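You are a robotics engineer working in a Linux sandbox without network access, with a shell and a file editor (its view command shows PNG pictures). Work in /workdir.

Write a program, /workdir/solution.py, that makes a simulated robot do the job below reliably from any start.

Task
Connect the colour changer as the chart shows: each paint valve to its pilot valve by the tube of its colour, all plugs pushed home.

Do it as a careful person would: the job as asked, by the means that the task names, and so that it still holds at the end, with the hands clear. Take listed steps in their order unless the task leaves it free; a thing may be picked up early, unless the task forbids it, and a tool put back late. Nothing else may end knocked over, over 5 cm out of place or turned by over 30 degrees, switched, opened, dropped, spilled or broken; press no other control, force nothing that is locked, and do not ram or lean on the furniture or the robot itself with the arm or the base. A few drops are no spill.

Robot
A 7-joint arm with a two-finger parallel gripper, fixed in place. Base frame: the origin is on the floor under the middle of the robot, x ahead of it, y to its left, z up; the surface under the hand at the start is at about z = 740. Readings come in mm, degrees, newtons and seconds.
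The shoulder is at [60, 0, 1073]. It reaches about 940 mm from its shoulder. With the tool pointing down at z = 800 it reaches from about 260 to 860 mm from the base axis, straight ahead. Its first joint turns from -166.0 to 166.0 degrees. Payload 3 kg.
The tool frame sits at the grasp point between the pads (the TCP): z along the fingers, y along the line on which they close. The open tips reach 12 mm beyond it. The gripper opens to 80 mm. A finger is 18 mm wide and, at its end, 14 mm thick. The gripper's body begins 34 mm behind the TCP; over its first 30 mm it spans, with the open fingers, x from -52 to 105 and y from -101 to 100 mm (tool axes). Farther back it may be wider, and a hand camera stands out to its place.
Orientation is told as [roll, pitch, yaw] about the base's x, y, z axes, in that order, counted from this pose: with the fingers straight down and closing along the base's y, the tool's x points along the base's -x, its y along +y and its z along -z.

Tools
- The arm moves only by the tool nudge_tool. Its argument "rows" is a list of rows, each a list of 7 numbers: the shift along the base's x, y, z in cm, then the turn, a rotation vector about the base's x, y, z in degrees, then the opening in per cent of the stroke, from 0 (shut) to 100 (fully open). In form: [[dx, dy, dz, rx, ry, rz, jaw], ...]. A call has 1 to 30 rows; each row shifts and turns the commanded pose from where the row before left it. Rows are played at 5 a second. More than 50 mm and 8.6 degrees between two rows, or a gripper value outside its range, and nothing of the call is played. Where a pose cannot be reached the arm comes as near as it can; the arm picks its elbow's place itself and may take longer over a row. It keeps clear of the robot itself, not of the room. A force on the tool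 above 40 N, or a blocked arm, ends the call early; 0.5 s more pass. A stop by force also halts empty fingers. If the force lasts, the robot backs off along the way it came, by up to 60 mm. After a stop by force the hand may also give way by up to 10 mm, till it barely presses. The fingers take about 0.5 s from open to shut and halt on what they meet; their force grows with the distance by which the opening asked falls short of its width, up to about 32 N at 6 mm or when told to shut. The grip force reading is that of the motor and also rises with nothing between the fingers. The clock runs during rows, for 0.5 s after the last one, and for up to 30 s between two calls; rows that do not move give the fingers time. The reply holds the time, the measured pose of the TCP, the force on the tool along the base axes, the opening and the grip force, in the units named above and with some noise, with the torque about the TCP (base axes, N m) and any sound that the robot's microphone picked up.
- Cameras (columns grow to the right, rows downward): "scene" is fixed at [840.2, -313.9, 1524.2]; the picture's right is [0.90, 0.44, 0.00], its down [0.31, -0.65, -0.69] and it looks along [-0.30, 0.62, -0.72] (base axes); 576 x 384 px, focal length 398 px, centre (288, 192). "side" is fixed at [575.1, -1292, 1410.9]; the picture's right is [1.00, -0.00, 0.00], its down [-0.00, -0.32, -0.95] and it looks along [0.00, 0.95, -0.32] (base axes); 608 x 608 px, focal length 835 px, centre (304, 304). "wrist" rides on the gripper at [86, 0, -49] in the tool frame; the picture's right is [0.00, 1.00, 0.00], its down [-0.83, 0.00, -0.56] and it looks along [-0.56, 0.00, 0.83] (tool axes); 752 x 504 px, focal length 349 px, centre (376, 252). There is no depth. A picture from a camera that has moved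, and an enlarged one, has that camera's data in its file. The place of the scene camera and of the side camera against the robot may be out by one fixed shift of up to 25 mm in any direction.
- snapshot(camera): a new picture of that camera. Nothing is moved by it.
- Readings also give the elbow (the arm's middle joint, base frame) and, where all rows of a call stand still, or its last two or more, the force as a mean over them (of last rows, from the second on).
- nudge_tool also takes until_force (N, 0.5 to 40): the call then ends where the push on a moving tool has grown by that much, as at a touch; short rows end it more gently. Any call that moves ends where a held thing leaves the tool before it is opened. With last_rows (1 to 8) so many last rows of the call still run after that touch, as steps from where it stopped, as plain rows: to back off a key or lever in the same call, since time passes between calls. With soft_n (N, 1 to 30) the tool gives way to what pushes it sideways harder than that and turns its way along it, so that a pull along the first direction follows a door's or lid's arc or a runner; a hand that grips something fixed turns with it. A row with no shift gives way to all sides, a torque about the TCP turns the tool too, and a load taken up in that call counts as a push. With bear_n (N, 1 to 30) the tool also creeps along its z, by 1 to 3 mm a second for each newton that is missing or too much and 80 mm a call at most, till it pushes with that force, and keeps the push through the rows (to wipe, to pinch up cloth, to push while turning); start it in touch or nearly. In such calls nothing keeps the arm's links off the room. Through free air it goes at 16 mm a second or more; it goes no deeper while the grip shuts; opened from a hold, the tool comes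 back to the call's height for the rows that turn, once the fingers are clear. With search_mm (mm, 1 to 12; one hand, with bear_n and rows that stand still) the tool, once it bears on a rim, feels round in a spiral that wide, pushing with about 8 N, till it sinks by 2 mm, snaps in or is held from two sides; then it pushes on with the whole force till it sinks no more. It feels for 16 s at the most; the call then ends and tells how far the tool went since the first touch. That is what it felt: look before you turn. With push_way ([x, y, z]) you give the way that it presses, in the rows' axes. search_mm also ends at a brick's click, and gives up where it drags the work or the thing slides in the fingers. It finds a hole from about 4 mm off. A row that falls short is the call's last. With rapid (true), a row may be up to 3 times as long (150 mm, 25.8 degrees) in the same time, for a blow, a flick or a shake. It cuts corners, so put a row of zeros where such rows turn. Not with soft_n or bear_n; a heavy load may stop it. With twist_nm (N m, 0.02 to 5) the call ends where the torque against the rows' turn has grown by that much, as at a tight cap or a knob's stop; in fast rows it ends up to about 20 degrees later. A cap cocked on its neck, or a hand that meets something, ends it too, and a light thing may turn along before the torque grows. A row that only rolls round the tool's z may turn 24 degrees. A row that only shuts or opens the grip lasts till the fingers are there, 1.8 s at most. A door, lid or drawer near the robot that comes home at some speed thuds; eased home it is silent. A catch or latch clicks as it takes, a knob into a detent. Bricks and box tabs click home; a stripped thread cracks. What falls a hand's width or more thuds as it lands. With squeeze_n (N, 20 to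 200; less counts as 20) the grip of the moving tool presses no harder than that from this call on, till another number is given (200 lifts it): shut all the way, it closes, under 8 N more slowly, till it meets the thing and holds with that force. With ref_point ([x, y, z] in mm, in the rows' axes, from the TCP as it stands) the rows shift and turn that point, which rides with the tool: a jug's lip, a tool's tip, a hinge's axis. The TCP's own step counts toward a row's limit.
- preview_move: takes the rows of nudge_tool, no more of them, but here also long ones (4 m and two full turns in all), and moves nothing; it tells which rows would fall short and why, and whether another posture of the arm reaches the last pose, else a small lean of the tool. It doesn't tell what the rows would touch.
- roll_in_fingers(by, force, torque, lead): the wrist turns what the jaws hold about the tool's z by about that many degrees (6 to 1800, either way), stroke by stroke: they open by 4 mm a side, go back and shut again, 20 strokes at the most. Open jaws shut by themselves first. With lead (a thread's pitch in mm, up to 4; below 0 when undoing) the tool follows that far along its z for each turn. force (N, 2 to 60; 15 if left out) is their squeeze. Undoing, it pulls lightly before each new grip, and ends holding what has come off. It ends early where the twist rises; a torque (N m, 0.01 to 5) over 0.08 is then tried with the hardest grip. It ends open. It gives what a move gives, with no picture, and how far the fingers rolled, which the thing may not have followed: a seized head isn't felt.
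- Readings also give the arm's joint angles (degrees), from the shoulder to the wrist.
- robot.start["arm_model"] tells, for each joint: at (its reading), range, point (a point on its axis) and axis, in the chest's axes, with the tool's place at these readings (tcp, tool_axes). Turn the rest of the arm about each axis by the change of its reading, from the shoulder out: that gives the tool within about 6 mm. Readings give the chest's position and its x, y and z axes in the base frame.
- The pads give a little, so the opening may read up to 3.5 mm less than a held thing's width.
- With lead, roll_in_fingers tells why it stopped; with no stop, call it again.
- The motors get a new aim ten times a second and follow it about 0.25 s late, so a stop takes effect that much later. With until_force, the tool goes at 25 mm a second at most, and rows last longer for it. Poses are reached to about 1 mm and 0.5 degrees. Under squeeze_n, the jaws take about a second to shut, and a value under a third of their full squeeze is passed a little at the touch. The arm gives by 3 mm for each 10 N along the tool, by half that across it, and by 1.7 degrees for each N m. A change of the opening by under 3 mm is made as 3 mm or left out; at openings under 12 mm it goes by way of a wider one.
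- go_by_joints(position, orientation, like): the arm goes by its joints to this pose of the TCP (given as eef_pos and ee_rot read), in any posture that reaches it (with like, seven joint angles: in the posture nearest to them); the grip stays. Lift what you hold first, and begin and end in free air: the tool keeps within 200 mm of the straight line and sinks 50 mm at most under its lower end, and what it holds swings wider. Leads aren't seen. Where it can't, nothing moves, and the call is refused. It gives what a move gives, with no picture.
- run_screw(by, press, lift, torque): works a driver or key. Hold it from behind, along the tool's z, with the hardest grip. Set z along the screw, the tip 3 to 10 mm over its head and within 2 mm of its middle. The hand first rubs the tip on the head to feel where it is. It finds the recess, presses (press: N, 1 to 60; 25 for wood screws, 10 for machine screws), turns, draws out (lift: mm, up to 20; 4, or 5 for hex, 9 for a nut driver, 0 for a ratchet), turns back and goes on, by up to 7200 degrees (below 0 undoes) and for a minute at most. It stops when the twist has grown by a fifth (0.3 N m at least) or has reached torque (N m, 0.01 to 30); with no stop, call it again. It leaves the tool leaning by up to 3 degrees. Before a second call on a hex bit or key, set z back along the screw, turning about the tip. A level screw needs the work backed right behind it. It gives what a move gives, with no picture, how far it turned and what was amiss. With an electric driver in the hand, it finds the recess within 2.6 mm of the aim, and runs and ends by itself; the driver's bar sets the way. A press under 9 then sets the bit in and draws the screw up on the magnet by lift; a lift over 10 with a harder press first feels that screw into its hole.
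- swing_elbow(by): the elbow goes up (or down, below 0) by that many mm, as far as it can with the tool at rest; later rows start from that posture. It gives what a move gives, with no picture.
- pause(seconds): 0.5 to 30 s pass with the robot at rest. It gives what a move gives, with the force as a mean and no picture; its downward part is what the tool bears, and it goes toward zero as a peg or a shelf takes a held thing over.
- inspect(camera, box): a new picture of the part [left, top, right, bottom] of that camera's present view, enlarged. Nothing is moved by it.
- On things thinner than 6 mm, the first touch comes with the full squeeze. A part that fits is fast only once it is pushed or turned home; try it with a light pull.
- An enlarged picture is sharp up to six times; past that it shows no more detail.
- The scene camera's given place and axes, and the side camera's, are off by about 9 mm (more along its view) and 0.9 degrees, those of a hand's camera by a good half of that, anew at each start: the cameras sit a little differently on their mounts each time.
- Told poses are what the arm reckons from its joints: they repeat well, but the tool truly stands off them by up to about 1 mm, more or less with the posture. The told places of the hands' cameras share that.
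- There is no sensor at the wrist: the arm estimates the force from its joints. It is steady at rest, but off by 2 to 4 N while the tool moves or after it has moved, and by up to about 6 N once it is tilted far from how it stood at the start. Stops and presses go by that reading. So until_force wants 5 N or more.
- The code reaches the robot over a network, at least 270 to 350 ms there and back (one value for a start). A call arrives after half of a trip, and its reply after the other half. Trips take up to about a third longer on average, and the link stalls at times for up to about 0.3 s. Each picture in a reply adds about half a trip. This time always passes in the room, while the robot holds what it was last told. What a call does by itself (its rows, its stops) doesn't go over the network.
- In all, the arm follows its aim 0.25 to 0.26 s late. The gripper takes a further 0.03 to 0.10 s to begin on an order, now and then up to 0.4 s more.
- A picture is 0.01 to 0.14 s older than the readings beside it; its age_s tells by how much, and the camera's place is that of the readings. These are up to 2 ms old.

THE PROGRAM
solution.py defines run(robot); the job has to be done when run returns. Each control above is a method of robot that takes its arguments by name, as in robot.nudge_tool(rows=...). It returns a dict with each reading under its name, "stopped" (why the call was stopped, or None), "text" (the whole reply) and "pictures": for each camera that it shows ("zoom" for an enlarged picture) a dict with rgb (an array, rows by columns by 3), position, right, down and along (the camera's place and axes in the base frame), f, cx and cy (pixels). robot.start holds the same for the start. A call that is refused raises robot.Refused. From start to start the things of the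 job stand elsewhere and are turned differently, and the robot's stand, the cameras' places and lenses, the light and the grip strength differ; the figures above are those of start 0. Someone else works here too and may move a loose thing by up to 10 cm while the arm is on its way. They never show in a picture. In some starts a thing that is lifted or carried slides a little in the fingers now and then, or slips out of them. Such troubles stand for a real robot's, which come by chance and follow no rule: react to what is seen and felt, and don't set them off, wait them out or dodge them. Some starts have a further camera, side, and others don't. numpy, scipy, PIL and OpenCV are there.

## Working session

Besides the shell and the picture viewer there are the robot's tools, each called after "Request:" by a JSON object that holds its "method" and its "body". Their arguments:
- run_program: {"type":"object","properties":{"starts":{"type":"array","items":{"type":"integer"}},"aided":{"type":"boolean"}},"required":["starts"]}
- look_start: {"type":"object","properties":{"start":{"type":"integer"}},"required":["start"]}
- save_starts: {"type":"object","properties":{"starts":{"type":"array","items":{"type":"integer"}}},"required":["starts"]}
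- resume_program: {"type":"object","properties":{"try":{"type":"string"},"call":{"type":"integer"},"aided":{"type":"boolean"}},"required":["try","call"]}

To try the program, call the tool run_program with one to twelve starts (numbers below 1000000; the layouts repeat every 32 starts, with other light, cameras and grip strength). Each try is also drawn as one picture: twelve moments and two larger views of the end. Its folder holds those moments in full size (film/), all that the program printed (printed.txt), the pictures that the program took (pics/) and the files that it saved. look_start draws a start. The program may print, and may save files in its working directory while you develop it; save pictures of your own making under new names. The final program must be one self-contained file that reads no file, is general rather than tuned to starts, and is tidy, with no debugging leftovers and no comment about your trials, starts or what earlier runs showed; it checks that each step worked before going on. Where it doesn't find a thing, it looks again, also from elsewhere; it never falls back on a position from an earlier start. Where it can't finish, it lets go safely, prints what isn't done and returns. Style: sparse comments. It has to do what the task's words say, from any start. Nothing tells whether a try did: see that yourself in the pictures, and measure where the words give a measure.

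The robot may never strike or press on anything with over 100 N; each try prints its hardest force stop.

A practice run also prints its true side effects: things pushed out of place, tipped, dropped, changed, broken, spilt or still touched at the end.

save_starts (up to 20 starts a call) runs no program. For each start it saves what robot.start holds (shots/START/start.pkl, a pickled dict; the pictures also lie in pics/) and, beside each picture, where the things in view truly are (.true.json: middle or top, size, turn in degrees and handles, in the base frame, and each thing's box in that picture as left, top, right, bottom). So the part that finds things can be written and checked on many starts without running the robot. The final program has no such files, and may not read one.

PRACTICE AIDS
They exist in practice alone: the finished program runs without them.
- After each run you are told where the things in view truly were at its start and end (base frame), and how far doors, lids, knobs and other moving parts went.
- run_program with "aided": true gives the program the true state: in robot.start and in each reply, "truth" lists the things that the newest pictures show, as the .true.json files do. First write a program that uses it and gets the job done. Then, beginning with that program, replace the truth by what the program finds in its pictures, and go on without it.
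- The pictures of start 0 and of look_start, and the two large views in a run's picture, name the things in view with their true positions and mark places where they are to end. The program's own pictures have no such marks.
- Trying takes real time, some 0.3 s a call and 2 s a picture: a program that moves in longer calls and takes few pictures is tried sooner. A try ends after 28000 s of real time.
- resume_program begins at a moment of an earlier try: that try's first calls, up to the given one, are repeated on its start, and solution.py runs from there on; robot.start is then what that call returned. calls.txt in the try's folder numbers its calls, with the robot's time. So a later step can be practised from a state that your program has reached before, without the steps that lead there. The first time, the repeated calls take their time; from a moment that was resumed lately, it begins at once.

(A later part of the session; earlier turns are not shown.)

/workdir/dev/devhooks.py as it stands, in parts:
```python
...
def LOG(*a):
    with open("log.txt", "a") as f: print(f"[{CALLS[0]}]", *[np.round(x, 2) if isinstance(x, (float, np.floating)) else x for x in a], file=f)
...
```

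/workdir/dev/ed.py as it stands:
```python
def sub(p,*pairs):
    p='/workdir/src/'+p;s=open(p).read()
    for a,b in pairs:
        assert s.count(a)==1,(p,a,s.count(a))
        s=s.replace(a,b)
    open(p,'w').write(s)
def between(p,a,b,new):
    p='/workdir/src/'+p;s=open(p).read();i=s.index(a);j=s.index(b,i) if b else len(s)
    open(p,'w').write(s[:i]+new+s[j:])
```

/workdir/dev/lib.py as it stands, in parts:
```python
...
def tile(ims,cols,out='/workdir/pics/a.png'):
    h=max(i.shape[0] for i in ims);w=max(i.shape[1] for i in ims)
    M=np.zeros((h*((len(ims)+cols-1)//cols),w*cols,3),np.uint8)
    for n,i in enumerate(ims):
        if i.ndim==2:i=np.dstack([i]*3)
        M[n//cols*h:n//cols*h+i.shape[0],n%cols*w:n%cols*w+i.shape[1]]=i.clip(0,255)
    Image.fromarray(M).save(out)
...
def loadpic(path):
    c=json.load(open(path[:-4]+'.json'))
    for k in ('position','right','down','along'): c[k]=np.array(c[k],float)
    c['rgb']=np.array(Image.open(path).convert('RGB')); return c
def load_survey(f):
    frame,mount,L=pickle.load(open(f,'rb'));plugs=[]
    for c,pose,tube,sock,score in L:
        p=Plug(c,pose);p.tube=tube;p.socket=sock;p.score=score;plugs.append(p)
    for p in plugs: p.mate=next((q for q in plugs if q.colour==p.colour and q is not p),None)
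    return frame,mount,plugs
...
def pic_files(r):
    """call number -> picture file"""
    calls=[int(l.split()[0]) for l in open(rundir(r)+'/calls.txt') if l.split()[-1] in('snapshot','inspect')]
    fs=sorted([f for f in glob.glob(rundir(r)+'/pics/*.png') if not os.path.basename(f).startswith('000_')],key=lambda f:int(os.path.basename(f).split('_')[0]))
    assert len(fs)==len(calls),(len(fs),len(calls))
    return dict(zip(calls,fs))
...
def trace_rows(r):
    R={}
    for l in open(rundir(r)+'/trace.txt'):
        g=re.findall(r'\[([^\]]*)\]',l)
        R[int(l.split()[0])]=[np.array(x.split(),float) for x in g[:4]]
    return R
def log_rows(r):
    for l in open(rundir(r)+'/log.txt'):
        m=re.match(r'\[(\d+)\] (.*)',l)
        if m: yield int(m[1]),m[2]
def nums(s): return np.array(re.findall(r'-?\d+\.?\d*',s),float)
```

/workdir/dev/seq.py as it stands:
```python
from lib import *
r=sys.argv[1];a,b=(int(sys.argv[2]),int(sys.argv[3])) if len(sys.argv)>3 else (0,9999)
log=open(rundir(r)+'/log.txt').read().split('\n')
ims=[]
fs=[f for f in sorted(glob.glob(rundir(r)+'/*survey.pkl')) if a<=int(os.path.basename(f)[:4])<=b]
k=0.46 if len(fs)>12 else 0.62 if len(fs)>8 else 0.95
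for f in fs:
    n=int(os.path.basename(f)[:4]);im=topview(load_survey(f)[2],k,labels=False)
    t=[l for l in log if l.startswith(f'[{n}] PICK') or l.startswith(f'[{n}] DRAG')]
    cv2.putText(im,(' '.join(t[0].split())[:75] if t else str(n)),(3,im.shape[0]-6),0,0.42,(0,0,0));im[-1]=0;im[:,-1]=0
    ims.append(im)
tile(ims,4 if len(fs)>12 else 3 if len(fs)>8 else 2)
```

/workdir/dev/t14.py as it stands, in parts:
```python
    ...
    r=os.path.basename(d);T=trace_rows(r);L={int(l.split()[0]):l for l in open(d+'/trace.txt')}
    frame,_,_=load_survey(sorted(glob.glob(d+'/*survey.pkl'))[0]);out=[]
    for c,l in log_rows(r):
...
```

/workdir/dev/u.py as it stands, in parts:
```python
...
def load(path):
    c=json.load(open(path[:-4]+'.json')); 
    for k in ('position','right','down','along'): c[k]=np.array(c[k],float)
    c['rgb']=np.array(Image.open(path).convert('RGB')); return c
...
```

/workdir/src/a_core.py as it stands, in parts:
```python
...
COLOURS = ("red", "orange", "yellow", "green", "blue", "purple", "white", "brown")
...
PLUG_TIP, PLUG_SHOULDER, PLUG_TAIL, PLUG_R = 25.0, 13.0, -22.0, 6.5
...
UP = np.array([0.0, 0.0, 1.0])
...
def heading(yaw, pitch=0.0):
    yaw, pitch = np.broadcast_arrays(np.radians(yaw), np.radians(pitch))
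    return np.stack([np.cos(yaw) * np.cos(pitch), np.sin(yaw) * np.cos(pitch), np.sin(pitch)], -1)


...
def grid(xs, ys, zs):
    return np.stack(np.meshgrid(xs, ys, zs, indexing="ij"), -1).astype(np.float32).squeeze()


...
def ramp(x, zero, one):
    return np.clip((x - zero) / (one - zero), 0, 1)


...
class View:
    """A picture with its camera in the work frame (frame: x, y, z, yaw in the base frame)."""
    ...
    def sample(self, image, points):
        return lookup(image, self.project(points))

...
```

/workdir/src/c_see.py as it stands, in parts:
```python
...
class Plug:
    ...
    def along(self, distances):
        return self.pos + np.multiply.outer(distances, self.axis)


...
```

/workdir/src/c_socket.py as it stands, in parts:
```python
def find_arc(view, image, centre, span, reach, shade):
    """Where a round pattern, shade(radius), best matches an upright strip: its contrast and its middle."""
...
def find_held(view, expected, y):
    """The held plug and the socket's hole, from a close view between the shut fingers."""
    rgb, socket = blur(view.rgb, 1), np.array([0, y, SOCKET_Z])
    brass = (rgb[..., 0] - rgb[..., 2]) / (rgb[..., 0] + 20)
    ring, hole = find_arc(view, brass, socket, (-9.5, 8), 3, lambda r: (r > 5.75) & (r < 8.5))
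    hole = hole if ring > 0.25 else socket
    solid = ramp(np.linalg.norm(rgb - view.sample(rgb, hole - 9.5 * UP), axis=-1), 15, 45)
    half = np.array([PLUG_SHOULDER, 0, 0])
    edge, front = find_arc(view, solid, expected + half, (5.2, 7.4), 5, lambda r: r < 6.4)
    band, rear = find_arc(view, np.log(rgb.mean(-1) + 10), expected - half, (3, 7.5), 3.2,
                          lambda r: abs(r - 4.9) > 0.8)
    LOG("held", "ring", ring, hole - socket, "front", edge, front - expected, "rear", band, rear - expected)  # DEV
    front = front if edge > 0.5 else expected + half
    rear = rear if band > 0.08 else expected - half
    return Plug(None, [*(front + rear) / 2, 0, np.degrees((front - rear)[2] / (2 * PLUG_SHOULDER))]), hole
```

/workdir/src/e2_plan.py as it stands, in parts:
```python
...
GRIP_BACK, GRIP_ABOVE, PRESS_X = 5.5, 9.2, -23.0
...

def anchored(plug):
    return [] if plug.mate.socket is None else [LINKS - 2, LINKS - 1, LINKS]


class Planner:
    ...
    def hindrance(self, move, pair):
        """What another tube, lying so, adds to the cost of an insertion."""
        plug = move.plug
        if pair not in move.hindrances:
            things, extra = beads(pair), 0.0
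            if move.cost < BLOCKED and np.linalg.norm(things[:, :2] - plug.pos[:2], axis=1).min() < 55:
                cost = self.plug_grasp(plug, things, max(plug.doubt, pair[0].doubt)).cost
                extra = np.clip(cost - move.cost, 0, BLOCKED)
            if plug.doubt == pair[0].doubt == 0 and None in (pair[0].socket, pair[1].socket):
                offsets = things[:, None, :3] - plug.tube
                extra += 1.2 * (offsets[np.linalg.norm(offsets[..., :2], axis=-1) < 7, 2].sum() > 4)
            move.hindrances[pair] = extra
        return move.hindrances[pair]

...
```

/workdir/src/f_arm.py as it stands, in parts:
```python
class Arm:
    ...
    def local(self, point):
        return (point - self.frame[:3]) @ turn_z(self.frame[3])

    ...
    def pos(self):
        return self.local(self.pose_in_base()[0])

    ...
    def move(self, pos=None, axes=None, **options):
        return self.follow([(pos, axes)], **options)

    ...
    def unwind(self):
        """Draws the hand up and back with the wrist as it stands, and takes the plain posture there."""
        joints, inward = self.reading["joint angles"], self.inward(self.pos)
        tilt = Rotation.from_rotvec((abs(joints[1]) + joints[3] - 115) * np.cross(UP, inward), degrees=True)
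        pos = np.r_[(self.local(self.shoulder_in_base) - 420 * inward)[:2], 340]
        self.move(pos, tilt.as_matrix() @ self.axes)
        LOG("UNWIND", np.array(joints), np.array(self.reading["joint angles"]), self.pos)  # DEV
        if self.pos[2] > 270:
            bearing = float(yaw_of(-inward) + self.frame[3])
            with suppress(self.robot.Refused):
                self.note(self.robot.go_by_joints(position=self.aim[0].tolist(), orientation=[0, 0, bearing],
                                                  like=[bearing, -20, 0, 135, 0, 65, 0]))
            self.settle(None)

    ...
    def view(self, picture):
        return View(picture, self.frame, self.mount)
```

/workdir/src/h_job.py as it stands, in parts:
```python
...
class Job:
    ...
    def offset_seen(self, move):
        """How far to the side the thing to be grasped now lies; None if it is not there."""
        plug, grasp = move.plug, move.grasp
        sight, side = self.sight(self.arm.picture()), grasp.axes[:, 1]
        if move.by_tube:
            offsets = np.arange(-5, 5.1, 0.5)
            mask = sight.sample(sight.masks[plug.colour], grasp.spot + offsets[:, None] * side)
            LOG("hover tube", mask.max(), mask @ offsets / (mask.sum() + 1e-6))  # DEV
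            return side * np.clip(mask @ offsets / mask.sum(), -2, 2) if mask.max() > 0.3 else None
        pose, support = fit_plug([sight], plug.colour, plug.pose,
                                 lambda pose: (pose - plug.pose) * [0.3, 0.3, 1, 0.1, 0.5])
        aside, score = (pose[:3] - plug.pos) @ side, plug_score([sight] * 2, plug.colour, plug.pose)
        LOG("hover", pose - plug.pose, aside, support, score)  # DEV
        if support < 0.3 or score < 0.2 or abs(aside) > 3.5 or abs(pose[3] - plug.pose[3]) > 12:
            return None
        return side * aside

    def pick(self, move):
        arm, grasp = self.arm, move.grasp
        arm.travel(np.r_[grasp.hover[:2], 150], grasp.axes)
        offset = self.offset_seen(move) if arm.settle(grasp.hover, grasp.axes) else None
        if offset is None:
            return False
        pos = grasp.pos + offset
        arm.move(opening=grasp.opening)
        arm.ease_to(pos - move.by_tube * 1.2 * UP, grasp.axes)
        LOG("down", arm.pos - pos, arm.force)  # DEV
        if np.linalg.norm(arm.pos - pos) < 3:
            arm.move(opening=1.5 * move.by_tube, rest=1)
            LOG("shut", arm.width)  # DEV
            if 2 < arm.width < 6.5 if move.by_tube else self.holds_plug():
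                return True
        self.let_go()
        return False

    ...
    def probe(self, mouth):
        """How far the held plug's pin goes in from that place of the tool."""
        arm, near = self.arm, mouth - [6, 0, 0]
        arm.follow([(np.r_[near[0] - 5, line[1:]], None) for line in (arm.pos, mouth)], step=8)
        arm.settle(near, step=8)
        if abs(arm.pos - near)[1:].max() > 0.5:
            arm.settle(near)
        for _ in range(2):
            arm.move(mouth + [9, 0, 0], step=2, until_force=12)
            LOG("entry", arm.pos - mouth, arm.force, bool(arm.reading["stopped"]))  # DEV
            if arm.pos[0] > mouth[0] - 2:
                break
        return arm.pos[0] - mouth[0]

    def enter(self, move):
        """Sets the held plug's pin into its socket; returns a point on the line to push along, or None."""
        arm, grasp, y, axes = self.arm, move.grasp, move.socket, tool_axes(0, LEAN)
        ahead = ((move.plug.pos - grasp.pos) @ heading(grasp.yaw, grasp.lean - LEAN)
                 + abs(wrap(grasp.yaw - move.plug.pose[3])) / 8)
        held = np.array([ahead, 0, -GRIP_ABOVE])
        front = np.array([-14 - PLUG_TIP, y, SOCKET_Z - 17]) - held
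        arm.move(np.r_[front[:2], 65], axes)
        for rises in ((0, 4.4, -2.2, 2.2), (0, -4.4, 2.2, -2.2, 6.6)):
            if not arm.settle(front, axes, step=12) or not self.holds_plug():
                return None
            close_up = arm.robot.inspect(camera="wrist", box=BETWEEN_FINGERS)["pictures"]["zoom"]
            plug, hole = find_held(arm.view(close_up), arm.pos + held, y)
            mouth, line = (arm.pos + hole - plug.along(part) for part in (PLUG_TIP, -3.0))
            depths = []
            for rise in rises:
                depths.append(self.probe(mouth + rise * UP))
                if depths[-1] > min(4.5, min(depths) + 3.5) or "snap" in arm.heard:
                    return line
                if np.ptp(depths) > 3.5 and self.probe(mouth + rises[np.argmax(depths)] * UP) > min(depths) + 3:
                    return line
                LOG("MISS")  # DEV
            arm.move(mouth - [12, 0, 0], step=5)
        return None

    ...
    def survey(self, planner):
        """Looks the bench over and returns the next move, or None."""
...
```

View /workdir/pics/a.png

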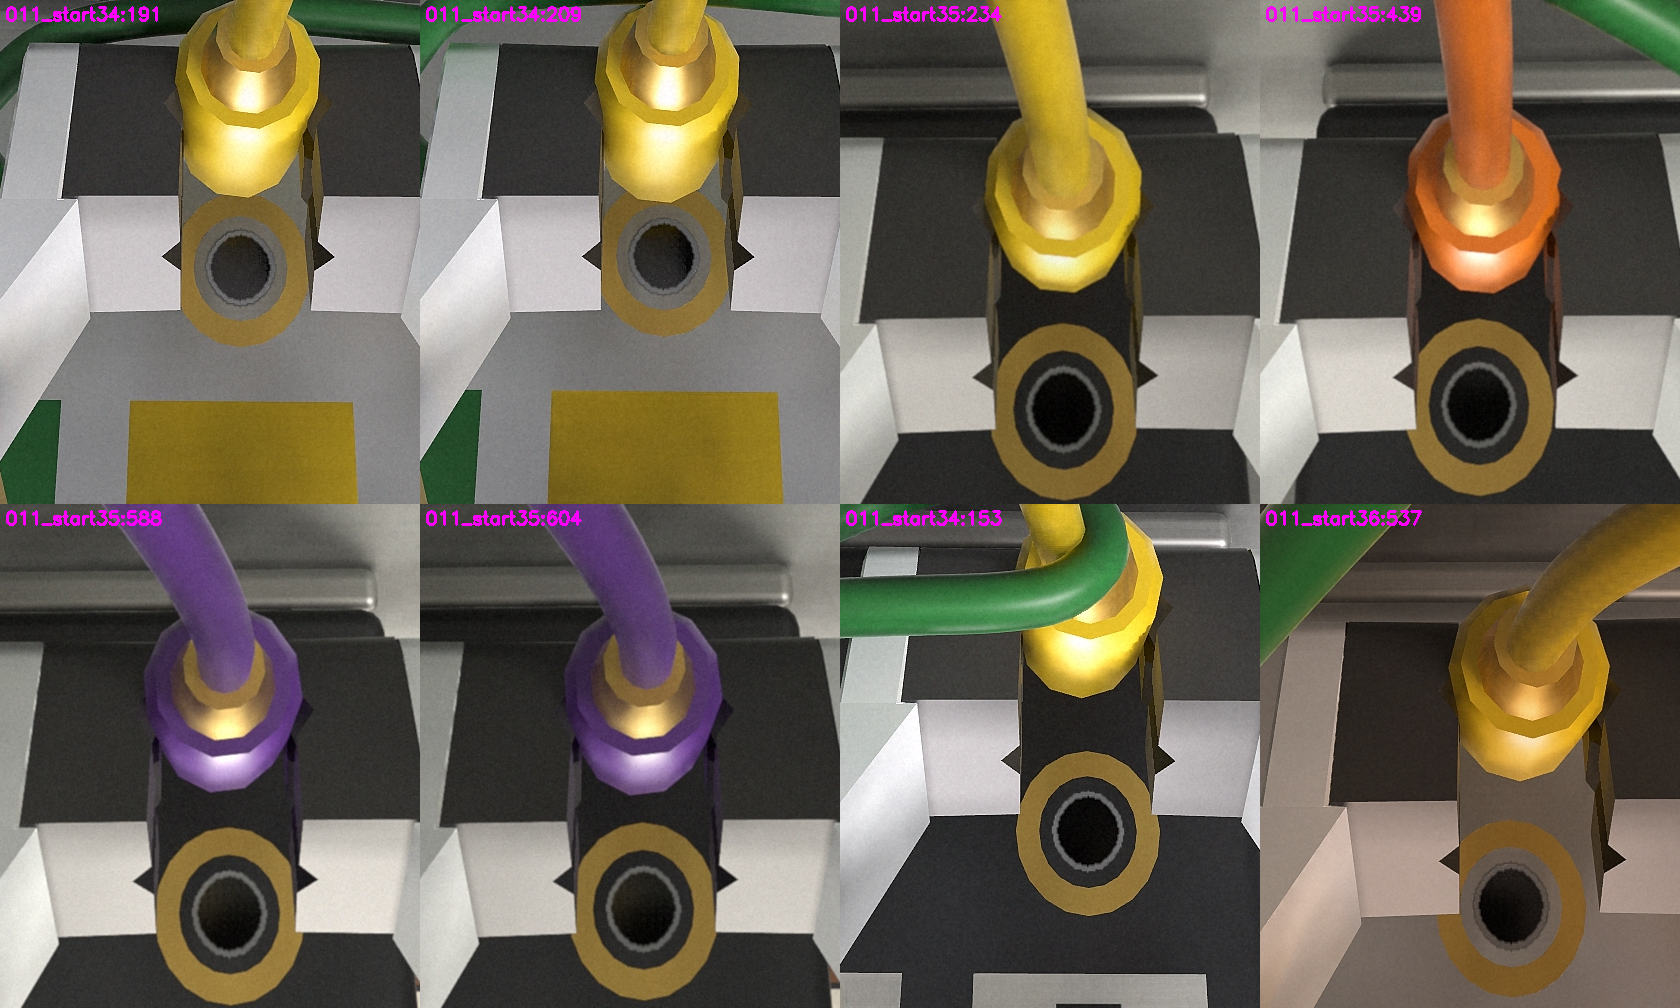

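```bash
cd /workdir/dev; cat > t16.py <<'EOF'
from lib import *
D=[]
for d in sorted(sum([glob.glob(f'/workdir/runs/{a}_start*') for a in sys.argv[1:]],[])):
    r=os.path.basename(d);frame,mount,_=load_survey(sorted(glob.glob(d+'/*survey.pkl'))[0]);T=trace_rows(r);P=pic_files(r)
    print(r,mount)
    for c,l in log_rows(r):
        if l.startswith('PICK ') and 'to' in l:
            col=l.split()[1];n=nums(l);y=n[5];skew=abs(n[9]-n[3]);ahead=(n[:3]-n[6:9])@heading(n[9],n[10]-25)+skew/8
        if l.startswith('held'):
            h=nums(l);pic=loadpic(P[c]);exp=T[c-1][0]+[ahead,0,-GRIP_ABOVE]
            D.append(dict(r=r,c=c,col=col,y=y,pic=pic,frame=frame,mount=mount,exp=exp,h=h))
pickle.dump(D,open('/tmp/held.pkl','wb'))
ims=[]
for col in ('orange','yellow','white','brown'):
    for e in [e for e in D if e['col']==col][:12]:
        v=View(e['pic'],e['frame'],e['mount'])
        im=v.sample(v.rgb,e['exp']+[-13,0,0]+grid(0,np.arange(-5,5,.1),np.arange(12,-3,-.1)).swapaxes(0,1)).copy()
        im[int((12-4.9-e['h'][11])*10),:12]=(255,0,255);im[::10,-4:]=255
        ims.append(im)
tile(ims,12)
EOF
python3 t16.py 011
```

```text
011_start33 [-0.5 -0.9  2.6  0.4 -0.   0.3]
011_start34 [-4.1  2.8 -6.1  0.1  0.3 -0.4]
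011_start35 [-1.2 -3.   0.2  0.4  0.1  0.6]
011_start36 [-5.3 -1.5  1.8  0.1  0.3  0.3]
011_start39 [ 0.   2.  -3.4  0.5 -0.7 -0.2]
011_start63 [ 0.6 -1.2 -2.2  0.3  0.8  0.2]
```

View /workdir/pics/a.png

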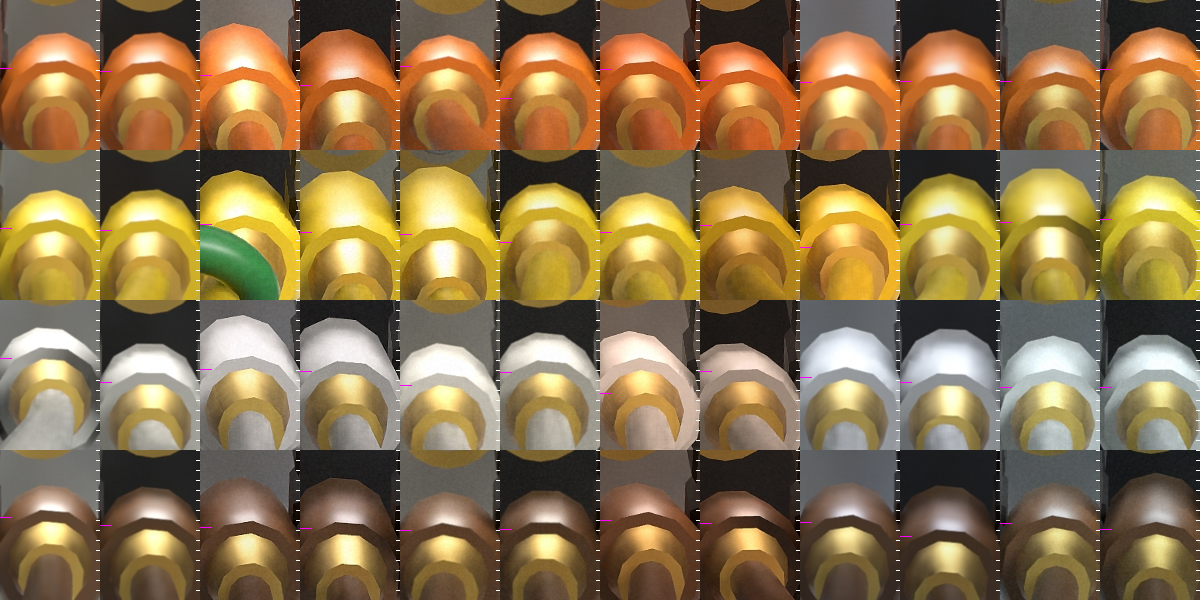

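```bash
cd /workdir/dev; python3 - <<'EOF'
from ed import *
sub('c_socket.py',
("""expected - half, (3, 7.5), 3.2,
                          lambda r: abs(r - 4.9) > 0.8)""","""expected - half, (0.6, 7.3), 3.2,
                          lambda r: (abs(r - 4.9) > 0.8) & (r > 2.4))"""),
("""    solid = ramp(np.linalg.norm(rgb - view.sample(rgb, hole - 9.5 * UP), axis=-1), 15, 45)
""","""    face = np.median(view.sample(rgb, hole + [[0, 0, -9.5], [0, -3, -9], [0, 3, -9], [0, -5, 0], [0, 5, 0]]), 0)
    solid = ramp(np.linalg.norm(rgb - face, axis=-1), 15, 45)
"""))
EOF
cat > t17.py <<'EOF'
import lib
from lib import *
D=pickle.load(open('/tmp/held.pkl','rb'));out={}
def L(*a): out['a']=a
lib.LOG=L
for col in COLOURS:
    s=[]
    for e in D:
        if e['col']==col:
            find_held(View(e['pic'],e['frame'],e['mount']),e['exp'],e['y']);a=out['a']
            s.append(f"f{a[6][2]:.1f}{'?' if a[5]<.5 else ''} r{a[9][2]:.1f}({a[8]:.2f})")
    print(col,' | '.join(s))
EOF
python3 t17.py
```

```text
red f-0.1 r-0.2(0.38) | f0.5 r0.2(0.21) | f-0.3 r-0.5(0.21) | f-1.8 r-1.8(0.19) | f1.9 r0.6(0.30) | f-0.4 r-0.9(0.17) | f-0.2 r-0.4(0.20) | f-0.3 r-0.7(0.14) | f-1.0 r-1.3(0.26) | f-1.0 r-1.0(0.16) | f-0.0 r-0.3(0.25) | f-0.3 r-0.4(0.23)
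orange f0.5 r0.3(0.24) | f0.7 r0.1(0.20) | f-0.2 r0.0(0.00) | f-0.9 r-1.5(0.18) | f0.6 r0.6(0.16) | f0.9 r0.2(0.11) | f0.6 r0.0(0.00) | f-0.5 r0.0(0.00) | f-0.7 r-1.2(0.18) | f-0.4 r-1.1(0.16) | f-1.4 r-1.0(0.15) | f0.8 r0.3(0.11)
yellow f-0.2 r-0.7(0.20) | f-0.2 r-0.8(0.11) | f0.1 r-0.3(0.19) | f-0.8 r0.0(0.00) | f-1.4? r-1.6(0.12) | f0.8 r-2.0(0.10) | f-0.4 r-1.1(0.16) | f0.1 r0.0(0.00) | f0.5 r0.0(0.00) | f0.3 r-0.2(0.10) | f1.0 r-0.2(0.32) | f0.9 r-2.2(0.14) | f-0.4 r-0.9(0.10)
green f-0.2 r-0.7(0.26) | f-0.5 r-0.0(0.40) | f-0.0 r-0.4(0.19) | f0.6 r0.5(0.29) | f0.2 r-0.2(0.15) | f-0.7 r-0.9(0.33) | f0.4 r-2.2(0.11) | f-0.6 r-0.2(0.23) | f-0.3 r-0.7(0.22) | f-0.8 r-0.9(0.31) | f-0.2 r-0.4(0.20) | f-1.0 r-0.5(0.23)
blue f0.2 r-0.1(0.38) | f0.3 r0.1(0.30) | f-0.0 r-0.7(0.25) | f0.5 r-0.1(0.33) | f-0.3 r-0.6(0.35) | f-0.7 r-0.8(0.24) | f0.1 r0.0(0.00) | f-0.9 r-0.7(0.27) | f-0.4 r-0.7(0.29) | f-0.0 r-0.5(0.40) | f0.8 r0.3(0.22) | f-0.1 r0.4(0.18)
purple f0.2 r-0.1(0.37) | f0.3 r0.0(0.32) | f0.4 r-0.3(0.27) | f-0.7 r-0.9(0.24) | f0.4 r0.3(0.28) | f0.6 r0.2(0.32) | f-1.0 r-1.4(0.26) | f-0.5 r-1.4(0.21) | f-0.7 r0.0(0.00) | f-0.1 r1.3(0.52) | f0.4 r0.7(0.41) | f0.6 r0.2(0.20) | f-0.1 r0.0(0.17)
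white f1.3 r1.5(0.28) | f-0.6 r-0.9(0.18) | f0.8 r0.0(0.00) | f0.4 r0.2(0.22) | f-0.6 r-1.2(0.13) | f0.8 r0.2(0.21) | f0.8 r-2.4(0.16) | f-0.6 r0.0(0.00) | f-0.1 r-0.6(0.24) | f-0.3 r-1.0(0.21) | f-0.3 r-0.5(0.12) | f-0.2 r0.0(0.00)
brown f-0.0 r0.4(0.42) | f-0.0 r-0.4(0.43) | f-1.6 r-0.8(0.32) | f-0.9 r-0.8(0.38) | f-0.8 r-0.9(0.38) | f-0.2 r-0.8(0.43) | f0.2 r0.1(0.31) | f-0.3 r-0.2(0.44) | f-1.5 r-0.1(0.44) | f-1.4 r-1.5(0.41) | f-0.8 r-0.2(0.24) | f1.0 r-0.8(0.29)
```

```bash
cd /workdir/dev; python3 - <<'EOF'
from ed import *
between('c_socket.py',"    band, rear = ","    LOG(\"held\"","""    groove = cv2.morphologyEx(np.log(rgb.max(-1) + 10), cv2.MORPH_BLACKHAT, np.ones((25, 1)))
    band, rear = find_arc(view, groove, expected - half, (3, 7), 3.6, lambda r: abs(r - 4.9) < 0.6)
""")
EOF
python3 t17.py
```

```text
red f-0.1 r-0.1(0.28) | f0.5 r0.5(0.18) | f-0.3 r-0.4(0.16) | f-1.8 r-1.6(0.15) | f1.9 r0.7(0.18) | f-0.4 r-0.6(0.17) | f-0.2 r-0.2(0.18) | f-0.3 r-0.4(0.18) | f-1.0 r-1.2(0.23) | f-1.0 r-0.8(0.16) | f-0.0 r-0.2(0.22) | f-0.3 r-0.2(0.22)
orange f0.5 r0.5(0.13) | f0.7 r0.4(0.13) | f-0.2 r0.0(0.00) | f-0.9 r-1.2(0.12) | f0.6 r0.8(0.08) | f0.9 r0.6(0.07) | f0.6 r1.0(0.13) | f-0.5 r0.3(0.07) | f-0.7 r-1.0(0.09) | f-0.4 r-0.8(0.08) | f-1.4 r-0.8(0.11) | f0.8 r0.0(0.00)
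yellow f-0.2 r-0.5(0.11) | f-0.2 r-0.4(0.08) | f0.1 r-0.1(0.07) | f-0.8 r-1.1(0.09) | f-1.4? r-1.2(0.10) | f0.8 r0.0(0.00) | f-0.4 r-0.9(0.09) | f0.1 r0.5(0.13) | f0.5 r0.0(0.00) | f0.3 r0.1(0.07) | f1.0 r0.2(0.29) | f0.9 r0.7(0.06) | f-0.4 r-0.5(0.08)
green f-0.2 r-0.5(0.37) | f-0.5 r0.0(0.49) | f-0.0 r-0.2(0.32) | f0.6 r0.7(0.39) | f0.2 r0.1(0.31) | f-0.7 r-0.8(0.42) | f0.4 r0.6(0.31) | f-0.6 r-0.1(0.36) | f-0.3 r-0.6(0.30) | f-0.8 r-0.8(0.41) | f-0.2 r-0.2(0.30) | f-1.0 r-0.4(0.31)
blue f0.2 r0.0(0.42) | f0.3 r0.1(0.25) | f-0.0 r-0.7(0.25) | f0.5 r-0.0(0.36) | f-0.3 r-0.5(0.43) | f-0.7 r-0.7(0.25) | f0.1 r0.0(0.27) | f-0.9 r-0.6(0.41) | f-0.4 r-0.6(0.26) | f-0.0 r-0.4(0.40) | f0.8 r0.6(0.20) | f-0.1 r0.1(0.12)
purple f0.2 r0.1(0.51) | f0.3 r0.1(0.38) | f0.4 r-0.2(0.36) | f-0.7 r-0.7(0.33) | f0.4 r0.5(0.46) | f0.6 r0.3(0.48) | f-1.0 r-1.3(0.35) | f-0.5 r-1.2(0.43) | f-0.7 r-0.7(0.35) | f-0.1 r1.4(0.67) | f0.4 r0.8(0.48) | f0.6 r0.4(0.24) | f-0.1 r-0.2(0.18)
white f1.3 r1.8(0.39) | f-0.6 r-0.7(0.21) | f0.8 r0.8(0.12) | f0.4 r0.4(0.21) | f-0.6 r-0.8(0.12) | f0.8 r0.4(0.23) | f0.8 r1.3(0.08) | f-0.6 r-0.4(0.17) | f-0.1 r-0.3(0.21) | f-0.3 r-0.8(0.22) | f-0.3 r-0.4(0.10) | f-0.2 r-0.3(0.12)
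brown f-0.0 r0.5(0.57) | f-0.0 r-0.2(0.66) | f-1.6 r-0.6(0.51) | f-0.9 r-0.7(0.60) | f-0.8 r-0.8(0.54) | f-0.2 r-0.6(0.65) | f0.2 r0.2(0.47) | f-0.3 r-0.0(0.75) | f-1.5 r-0.0(0.67) | f-1.4 r-1.4(0.67) | f-0.8 r-0.1(0.44) | f1.0 r-0.7(0.43)
```

```bash
cd /workdir/dev; python3 - <<'EOF'
from ed import *
sub('c_socket.py',("(3, 7), 3.6,","(3, 7), 3.2,"),("band > 0.08","band > 0.05"))
sub('e2_plan.py',
("""            if plug.doubt == pair[0].doubt == 0 and None in (pair[0].socket, pair[1].socket):
""","""            if None not in (pair[0].socket, pair[1].socket):
                extra += threading(move, pair)
            elif plug.doubt == pair[0].doubt == 0:
"""),
("""def anchored(plug):""",'''def threading(move, pair):
    """Cost of lifting a plug out through a connected tube's bow, which is then drawn along to the socket."""
    bow = cv2.convexHull(np.vstack([end.tube for end in pair])[:, :2].astype(np.float32))
    inside = cv2.pointPolygonTest(bow, move.plug.along(PLUG_TAIL)[:2].tolist(), False) > 0
    return 2.5 * inside * ramp(sum(abs(end.socket - move.socket) for end in pair), 235, 330)


def anchored(plug):'''))
sub('h_job.py',
("((0, 4.4, -2.2, 2.2), (0, -4.4, 2.2, -2.2, 6.6))","((0, 2.4, -2.4, 4.8), (0, -4.8, 1.2, -1.2, 7.2))"),
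("if arm.pos[0] > mouth[0] - 2:","if arm.pos[0] > mouth[0] + 4:"))
EOF
python3 t17.py | cut -c1-260 | sed -n 2,3p; grep -h UNWIND ../runs/011_start39/log.txt | cut -c1-200 | head -16; python3 seq.py 011_start39
```

```text
orange f0.5 r0.5(0.13) | f0.7 r0.4(0.13) | f-0.2 r-0.2(0.04) | f-0.9 r-1.2(0.12) | f0.6 r0.8(0.08) | f0.9 r0.6(0.07) | f0.6 r0.0(0.00) | f-0.5 r0.3(0.07) | f-0.7 r-1.0(0.09) | f-0.4 r-0.8(0.08) | f-1.4 r-0.8(0.11) | f0.8 r0.0(0.00)
yellow f-0.2 r-0.5(0.11) | f-0.2 r-0.4(0.08) | f0.1 r-0.1(0.07) | f-0.8 r-1.1(0.09) | f-1.4? r-1.2(0.10) | f0.8 r0.8(0.06) | f-0.4 r-0.9(0.09) | f0.1 r0.5(0.13) | f0.5 r0.0(0.00) | f0.3 r0.1(0.07) | f1.0 r0.2(0.29) | f0.9 r0.7(0.06) | f-0.4 r-0.5(0.08)
[8] UNWIND [111.7  13.4 -60.5 151.1  -4.8   6.4  43.1] [ 105.   -63.4  -62.2  166.6 -125.7   52.   118.8] [-169.8  231.5  316.8]
[33] UNWIND [ 90.4 -20.4 -63.6 139.8 -19.7  17.2  -5.1] [   0.6  -42.6   31.5  167.4  152.2   36.6 -150.5] [-194.7   92.2  341.5]
[48] UNWIND [ 80.7  -6.6 -55.5 129.9  18.2  21.7 -36.1] [ 44.5 -33.5 -34.1 173.3 -29.3 -17.1  -8.2] [-203.4   65.1  340.8]
[315] UNWIND [ 19.    9.8  46.2 147.6  12.6  18.3   7.4] [ 33.3 -44.2  38.7 162.7  97.1  29.2 -55.4] [-209.5  367.3  339.4]
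[337] UNWIND [  50.1   34.6  -37.4  110.1 -115.1  -33.2  103.4] [ 25.9 -28.3 -16.1 169.6 -54.4 -19.7  21.3] [-195.    93.2  339. ]
[412] UNWIND [-42.5  53.8  51.9  99.6 -40.1  30.  -22.3] [-150.6   30.5  134.1  170.6  -49.5  -22.1  -18. ] [-273.5  -58.5  339.5]
[471] UNWIND [-35.9  36.   49.5 126.1 -50.4  13.5   6.1] [-107.2   75.   103.9  163.8 -140.    27.1   54.9] [-217.7   28.9  340.6]
[509] UNWIND [-43.1  48.3  52.5 110.6 -44.5  24.  -13. ] [  -0.9  -36.5   13.7  162.1  127.1   21.2 -153.7] [-256.2  -34.5  340.3]
[574] UNWIND [  30.4   28.1   24.1  110.6  143.   -21.7 -143.4] [  11.2    0.7   38.6  130.5  164.7  -12.3 -161.2] [-111.3  215.9  243. ]
[576] UNWIND [  38.1   12.6   20.5  117.   164.2  -32.9 -155.4] [ -85.7   18.4  152.2  134.6  145.7  -32.8 -135. ] [-181.6  267.5  340.1]
[614] UNWIND [  39.4   35.6  -28.3  103.4 -124.5  -32.8  109.1] [  21.2  -23.1  -15.3  151.2 -115.   -19.1   81.2] [-200.3   72.8  339.9]
[663] UNWIND [ 61.4  18.2 -46.  120.5   7.9  57.8 -34.1] [ 56.6 -36.3 -36.2 148.4 -36.2  54.9  -0.2] [-232.5    1.2  340.5]
[692] UNWIND [  14.6   30.2   39.5  114.3  126.6  -24.1 -132.8] [  24.9  -34.1   31.1  157.9  116.9    3.7 -100.7] [-178.9  188.7  340.1]
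[767] UNWIND [  35.3   28.    24.4  112.   136.3  -22.7 -132.4] [ 52.5 -27.3  14.2 154.6 113.7 -10.4 -94.7] [-180.3  240.5  339. ]
[857] UNWIND [ 13.9   9.2  47.4 129.6  -3.6  56.2  19.1] [ 22.7 -35.8  35.3 148.3  31.6  54.1  -8.2] [-196.9  330.3  340.9]
[1009] UNWIND [107.9  10.7 -45.6 127.7  12.9  57.8   9.1] [ 99.6 -34.9 -34.9 148.6 -21.1  50.9  34.3] [-201.   345.9  339.9]
```

View /workdir/pics/a.png

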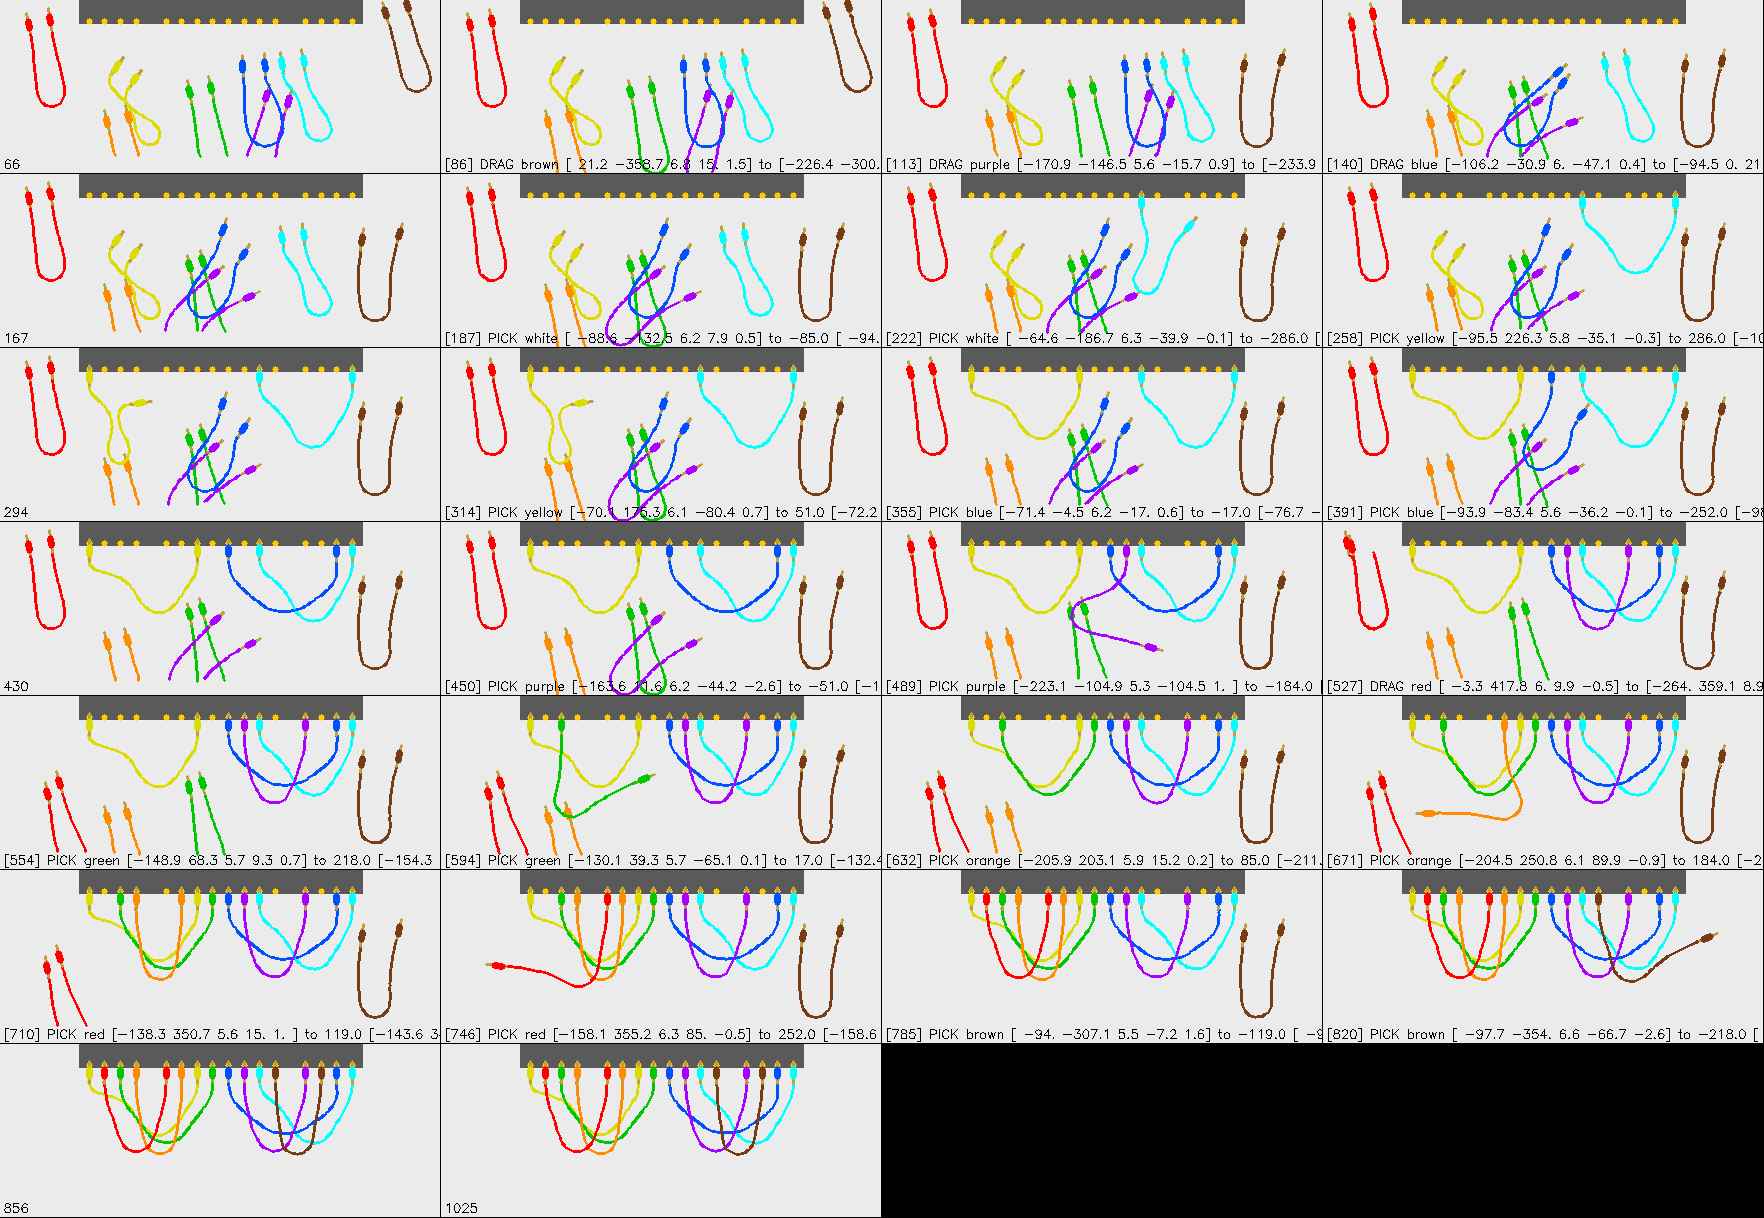

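```bash
cd /workdir/dev; python3 - <<'EOF'
from ed import *
sub('f_arm.py',
("""        tilt = Rotation.from_rotvec((abs(joints[1]) + joints[3] - 115) * np.cross(UP, inward), degrees=True)
        pos = np.r_[(self.local(self.shoulder_in_base) - 420 * inward)[:2], 340]
""","""        forearm_rise, flipped = abs(joints[1]) + joints[3] - 115, abs(joints[4]) > 80
        tilt = Rotation.from_rotvec(flipped * forearm_rise * np.cross(UP, inward), degrees=True)
        pos = np.r_[(self.local(self.shoulder_in_base) - 450 * inward)[:2], 340]
"""))
sub('h_job.py',
("move.by_tube * 1.2 * UP","move.by_tube * 2 * UP"),
("""        if np.linalg.norm(arm.pos - pos) < 3:
            arm.move(opening=1.5""","""        if move.by_tube:
            arm.move(arm.pos + 0.9 * UP)
        if np.linalg.norm(arm.pos - pos) < 3:
            arm.move(opening=1.5"""))
EOF
timeout 500 python3 t8.py 011_start34:1 011_start39:1 | tail -3; cd ..; dev/build.sh; rm -rf dev/src_012; cp -r src dev/src_012
```

```text
011_start34 0 pur>-184.0(0.0,1s) blu>-17.0(0.0,1s) blu>-252.0(0.0,1s) pur>-51.0(0.6,1s) whi>-85.0(0.0,1s) whi>-286.0(0.2,1s) bro>-119.0(0.0,1s) bro>-218.0(2.0,1s) gre>218.0(0.0,1s) yel>51.0(0.0,0s) yel>286.0(0.3,0s) gre>17.0(0.1,0s) ora>85.0(0.3,0s) ora>184.0(0.4,0s) red>119.0(0.0,0s) red>252.0(0.4,0s)
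011_start39 0 bro>DRAG(3.7,11s) pur>DRAG(4.2,5s) blu>-252.0(0.1,1s) blu>-17.0(0.1,1s) whi>-85.0(0.0,1s) whi>-286.0(0.4,1s) pur>-51.0(1.8,1s) pur>-184.0(0.3,1s) yel>286.0(0.1,1s) yel>51.0(0.0,0s) gre>218.0(0.0,0s) gre>17.0(0.1,0s) ora>85.0(0.0,0s) ora>184.0(0.3,0s) red>119.0(0.5,0s) red>252.0(1.6,0s) bro>-119.0(0.0,0s) bro>-218.0(0.2,0s)
1546 solution.py
```

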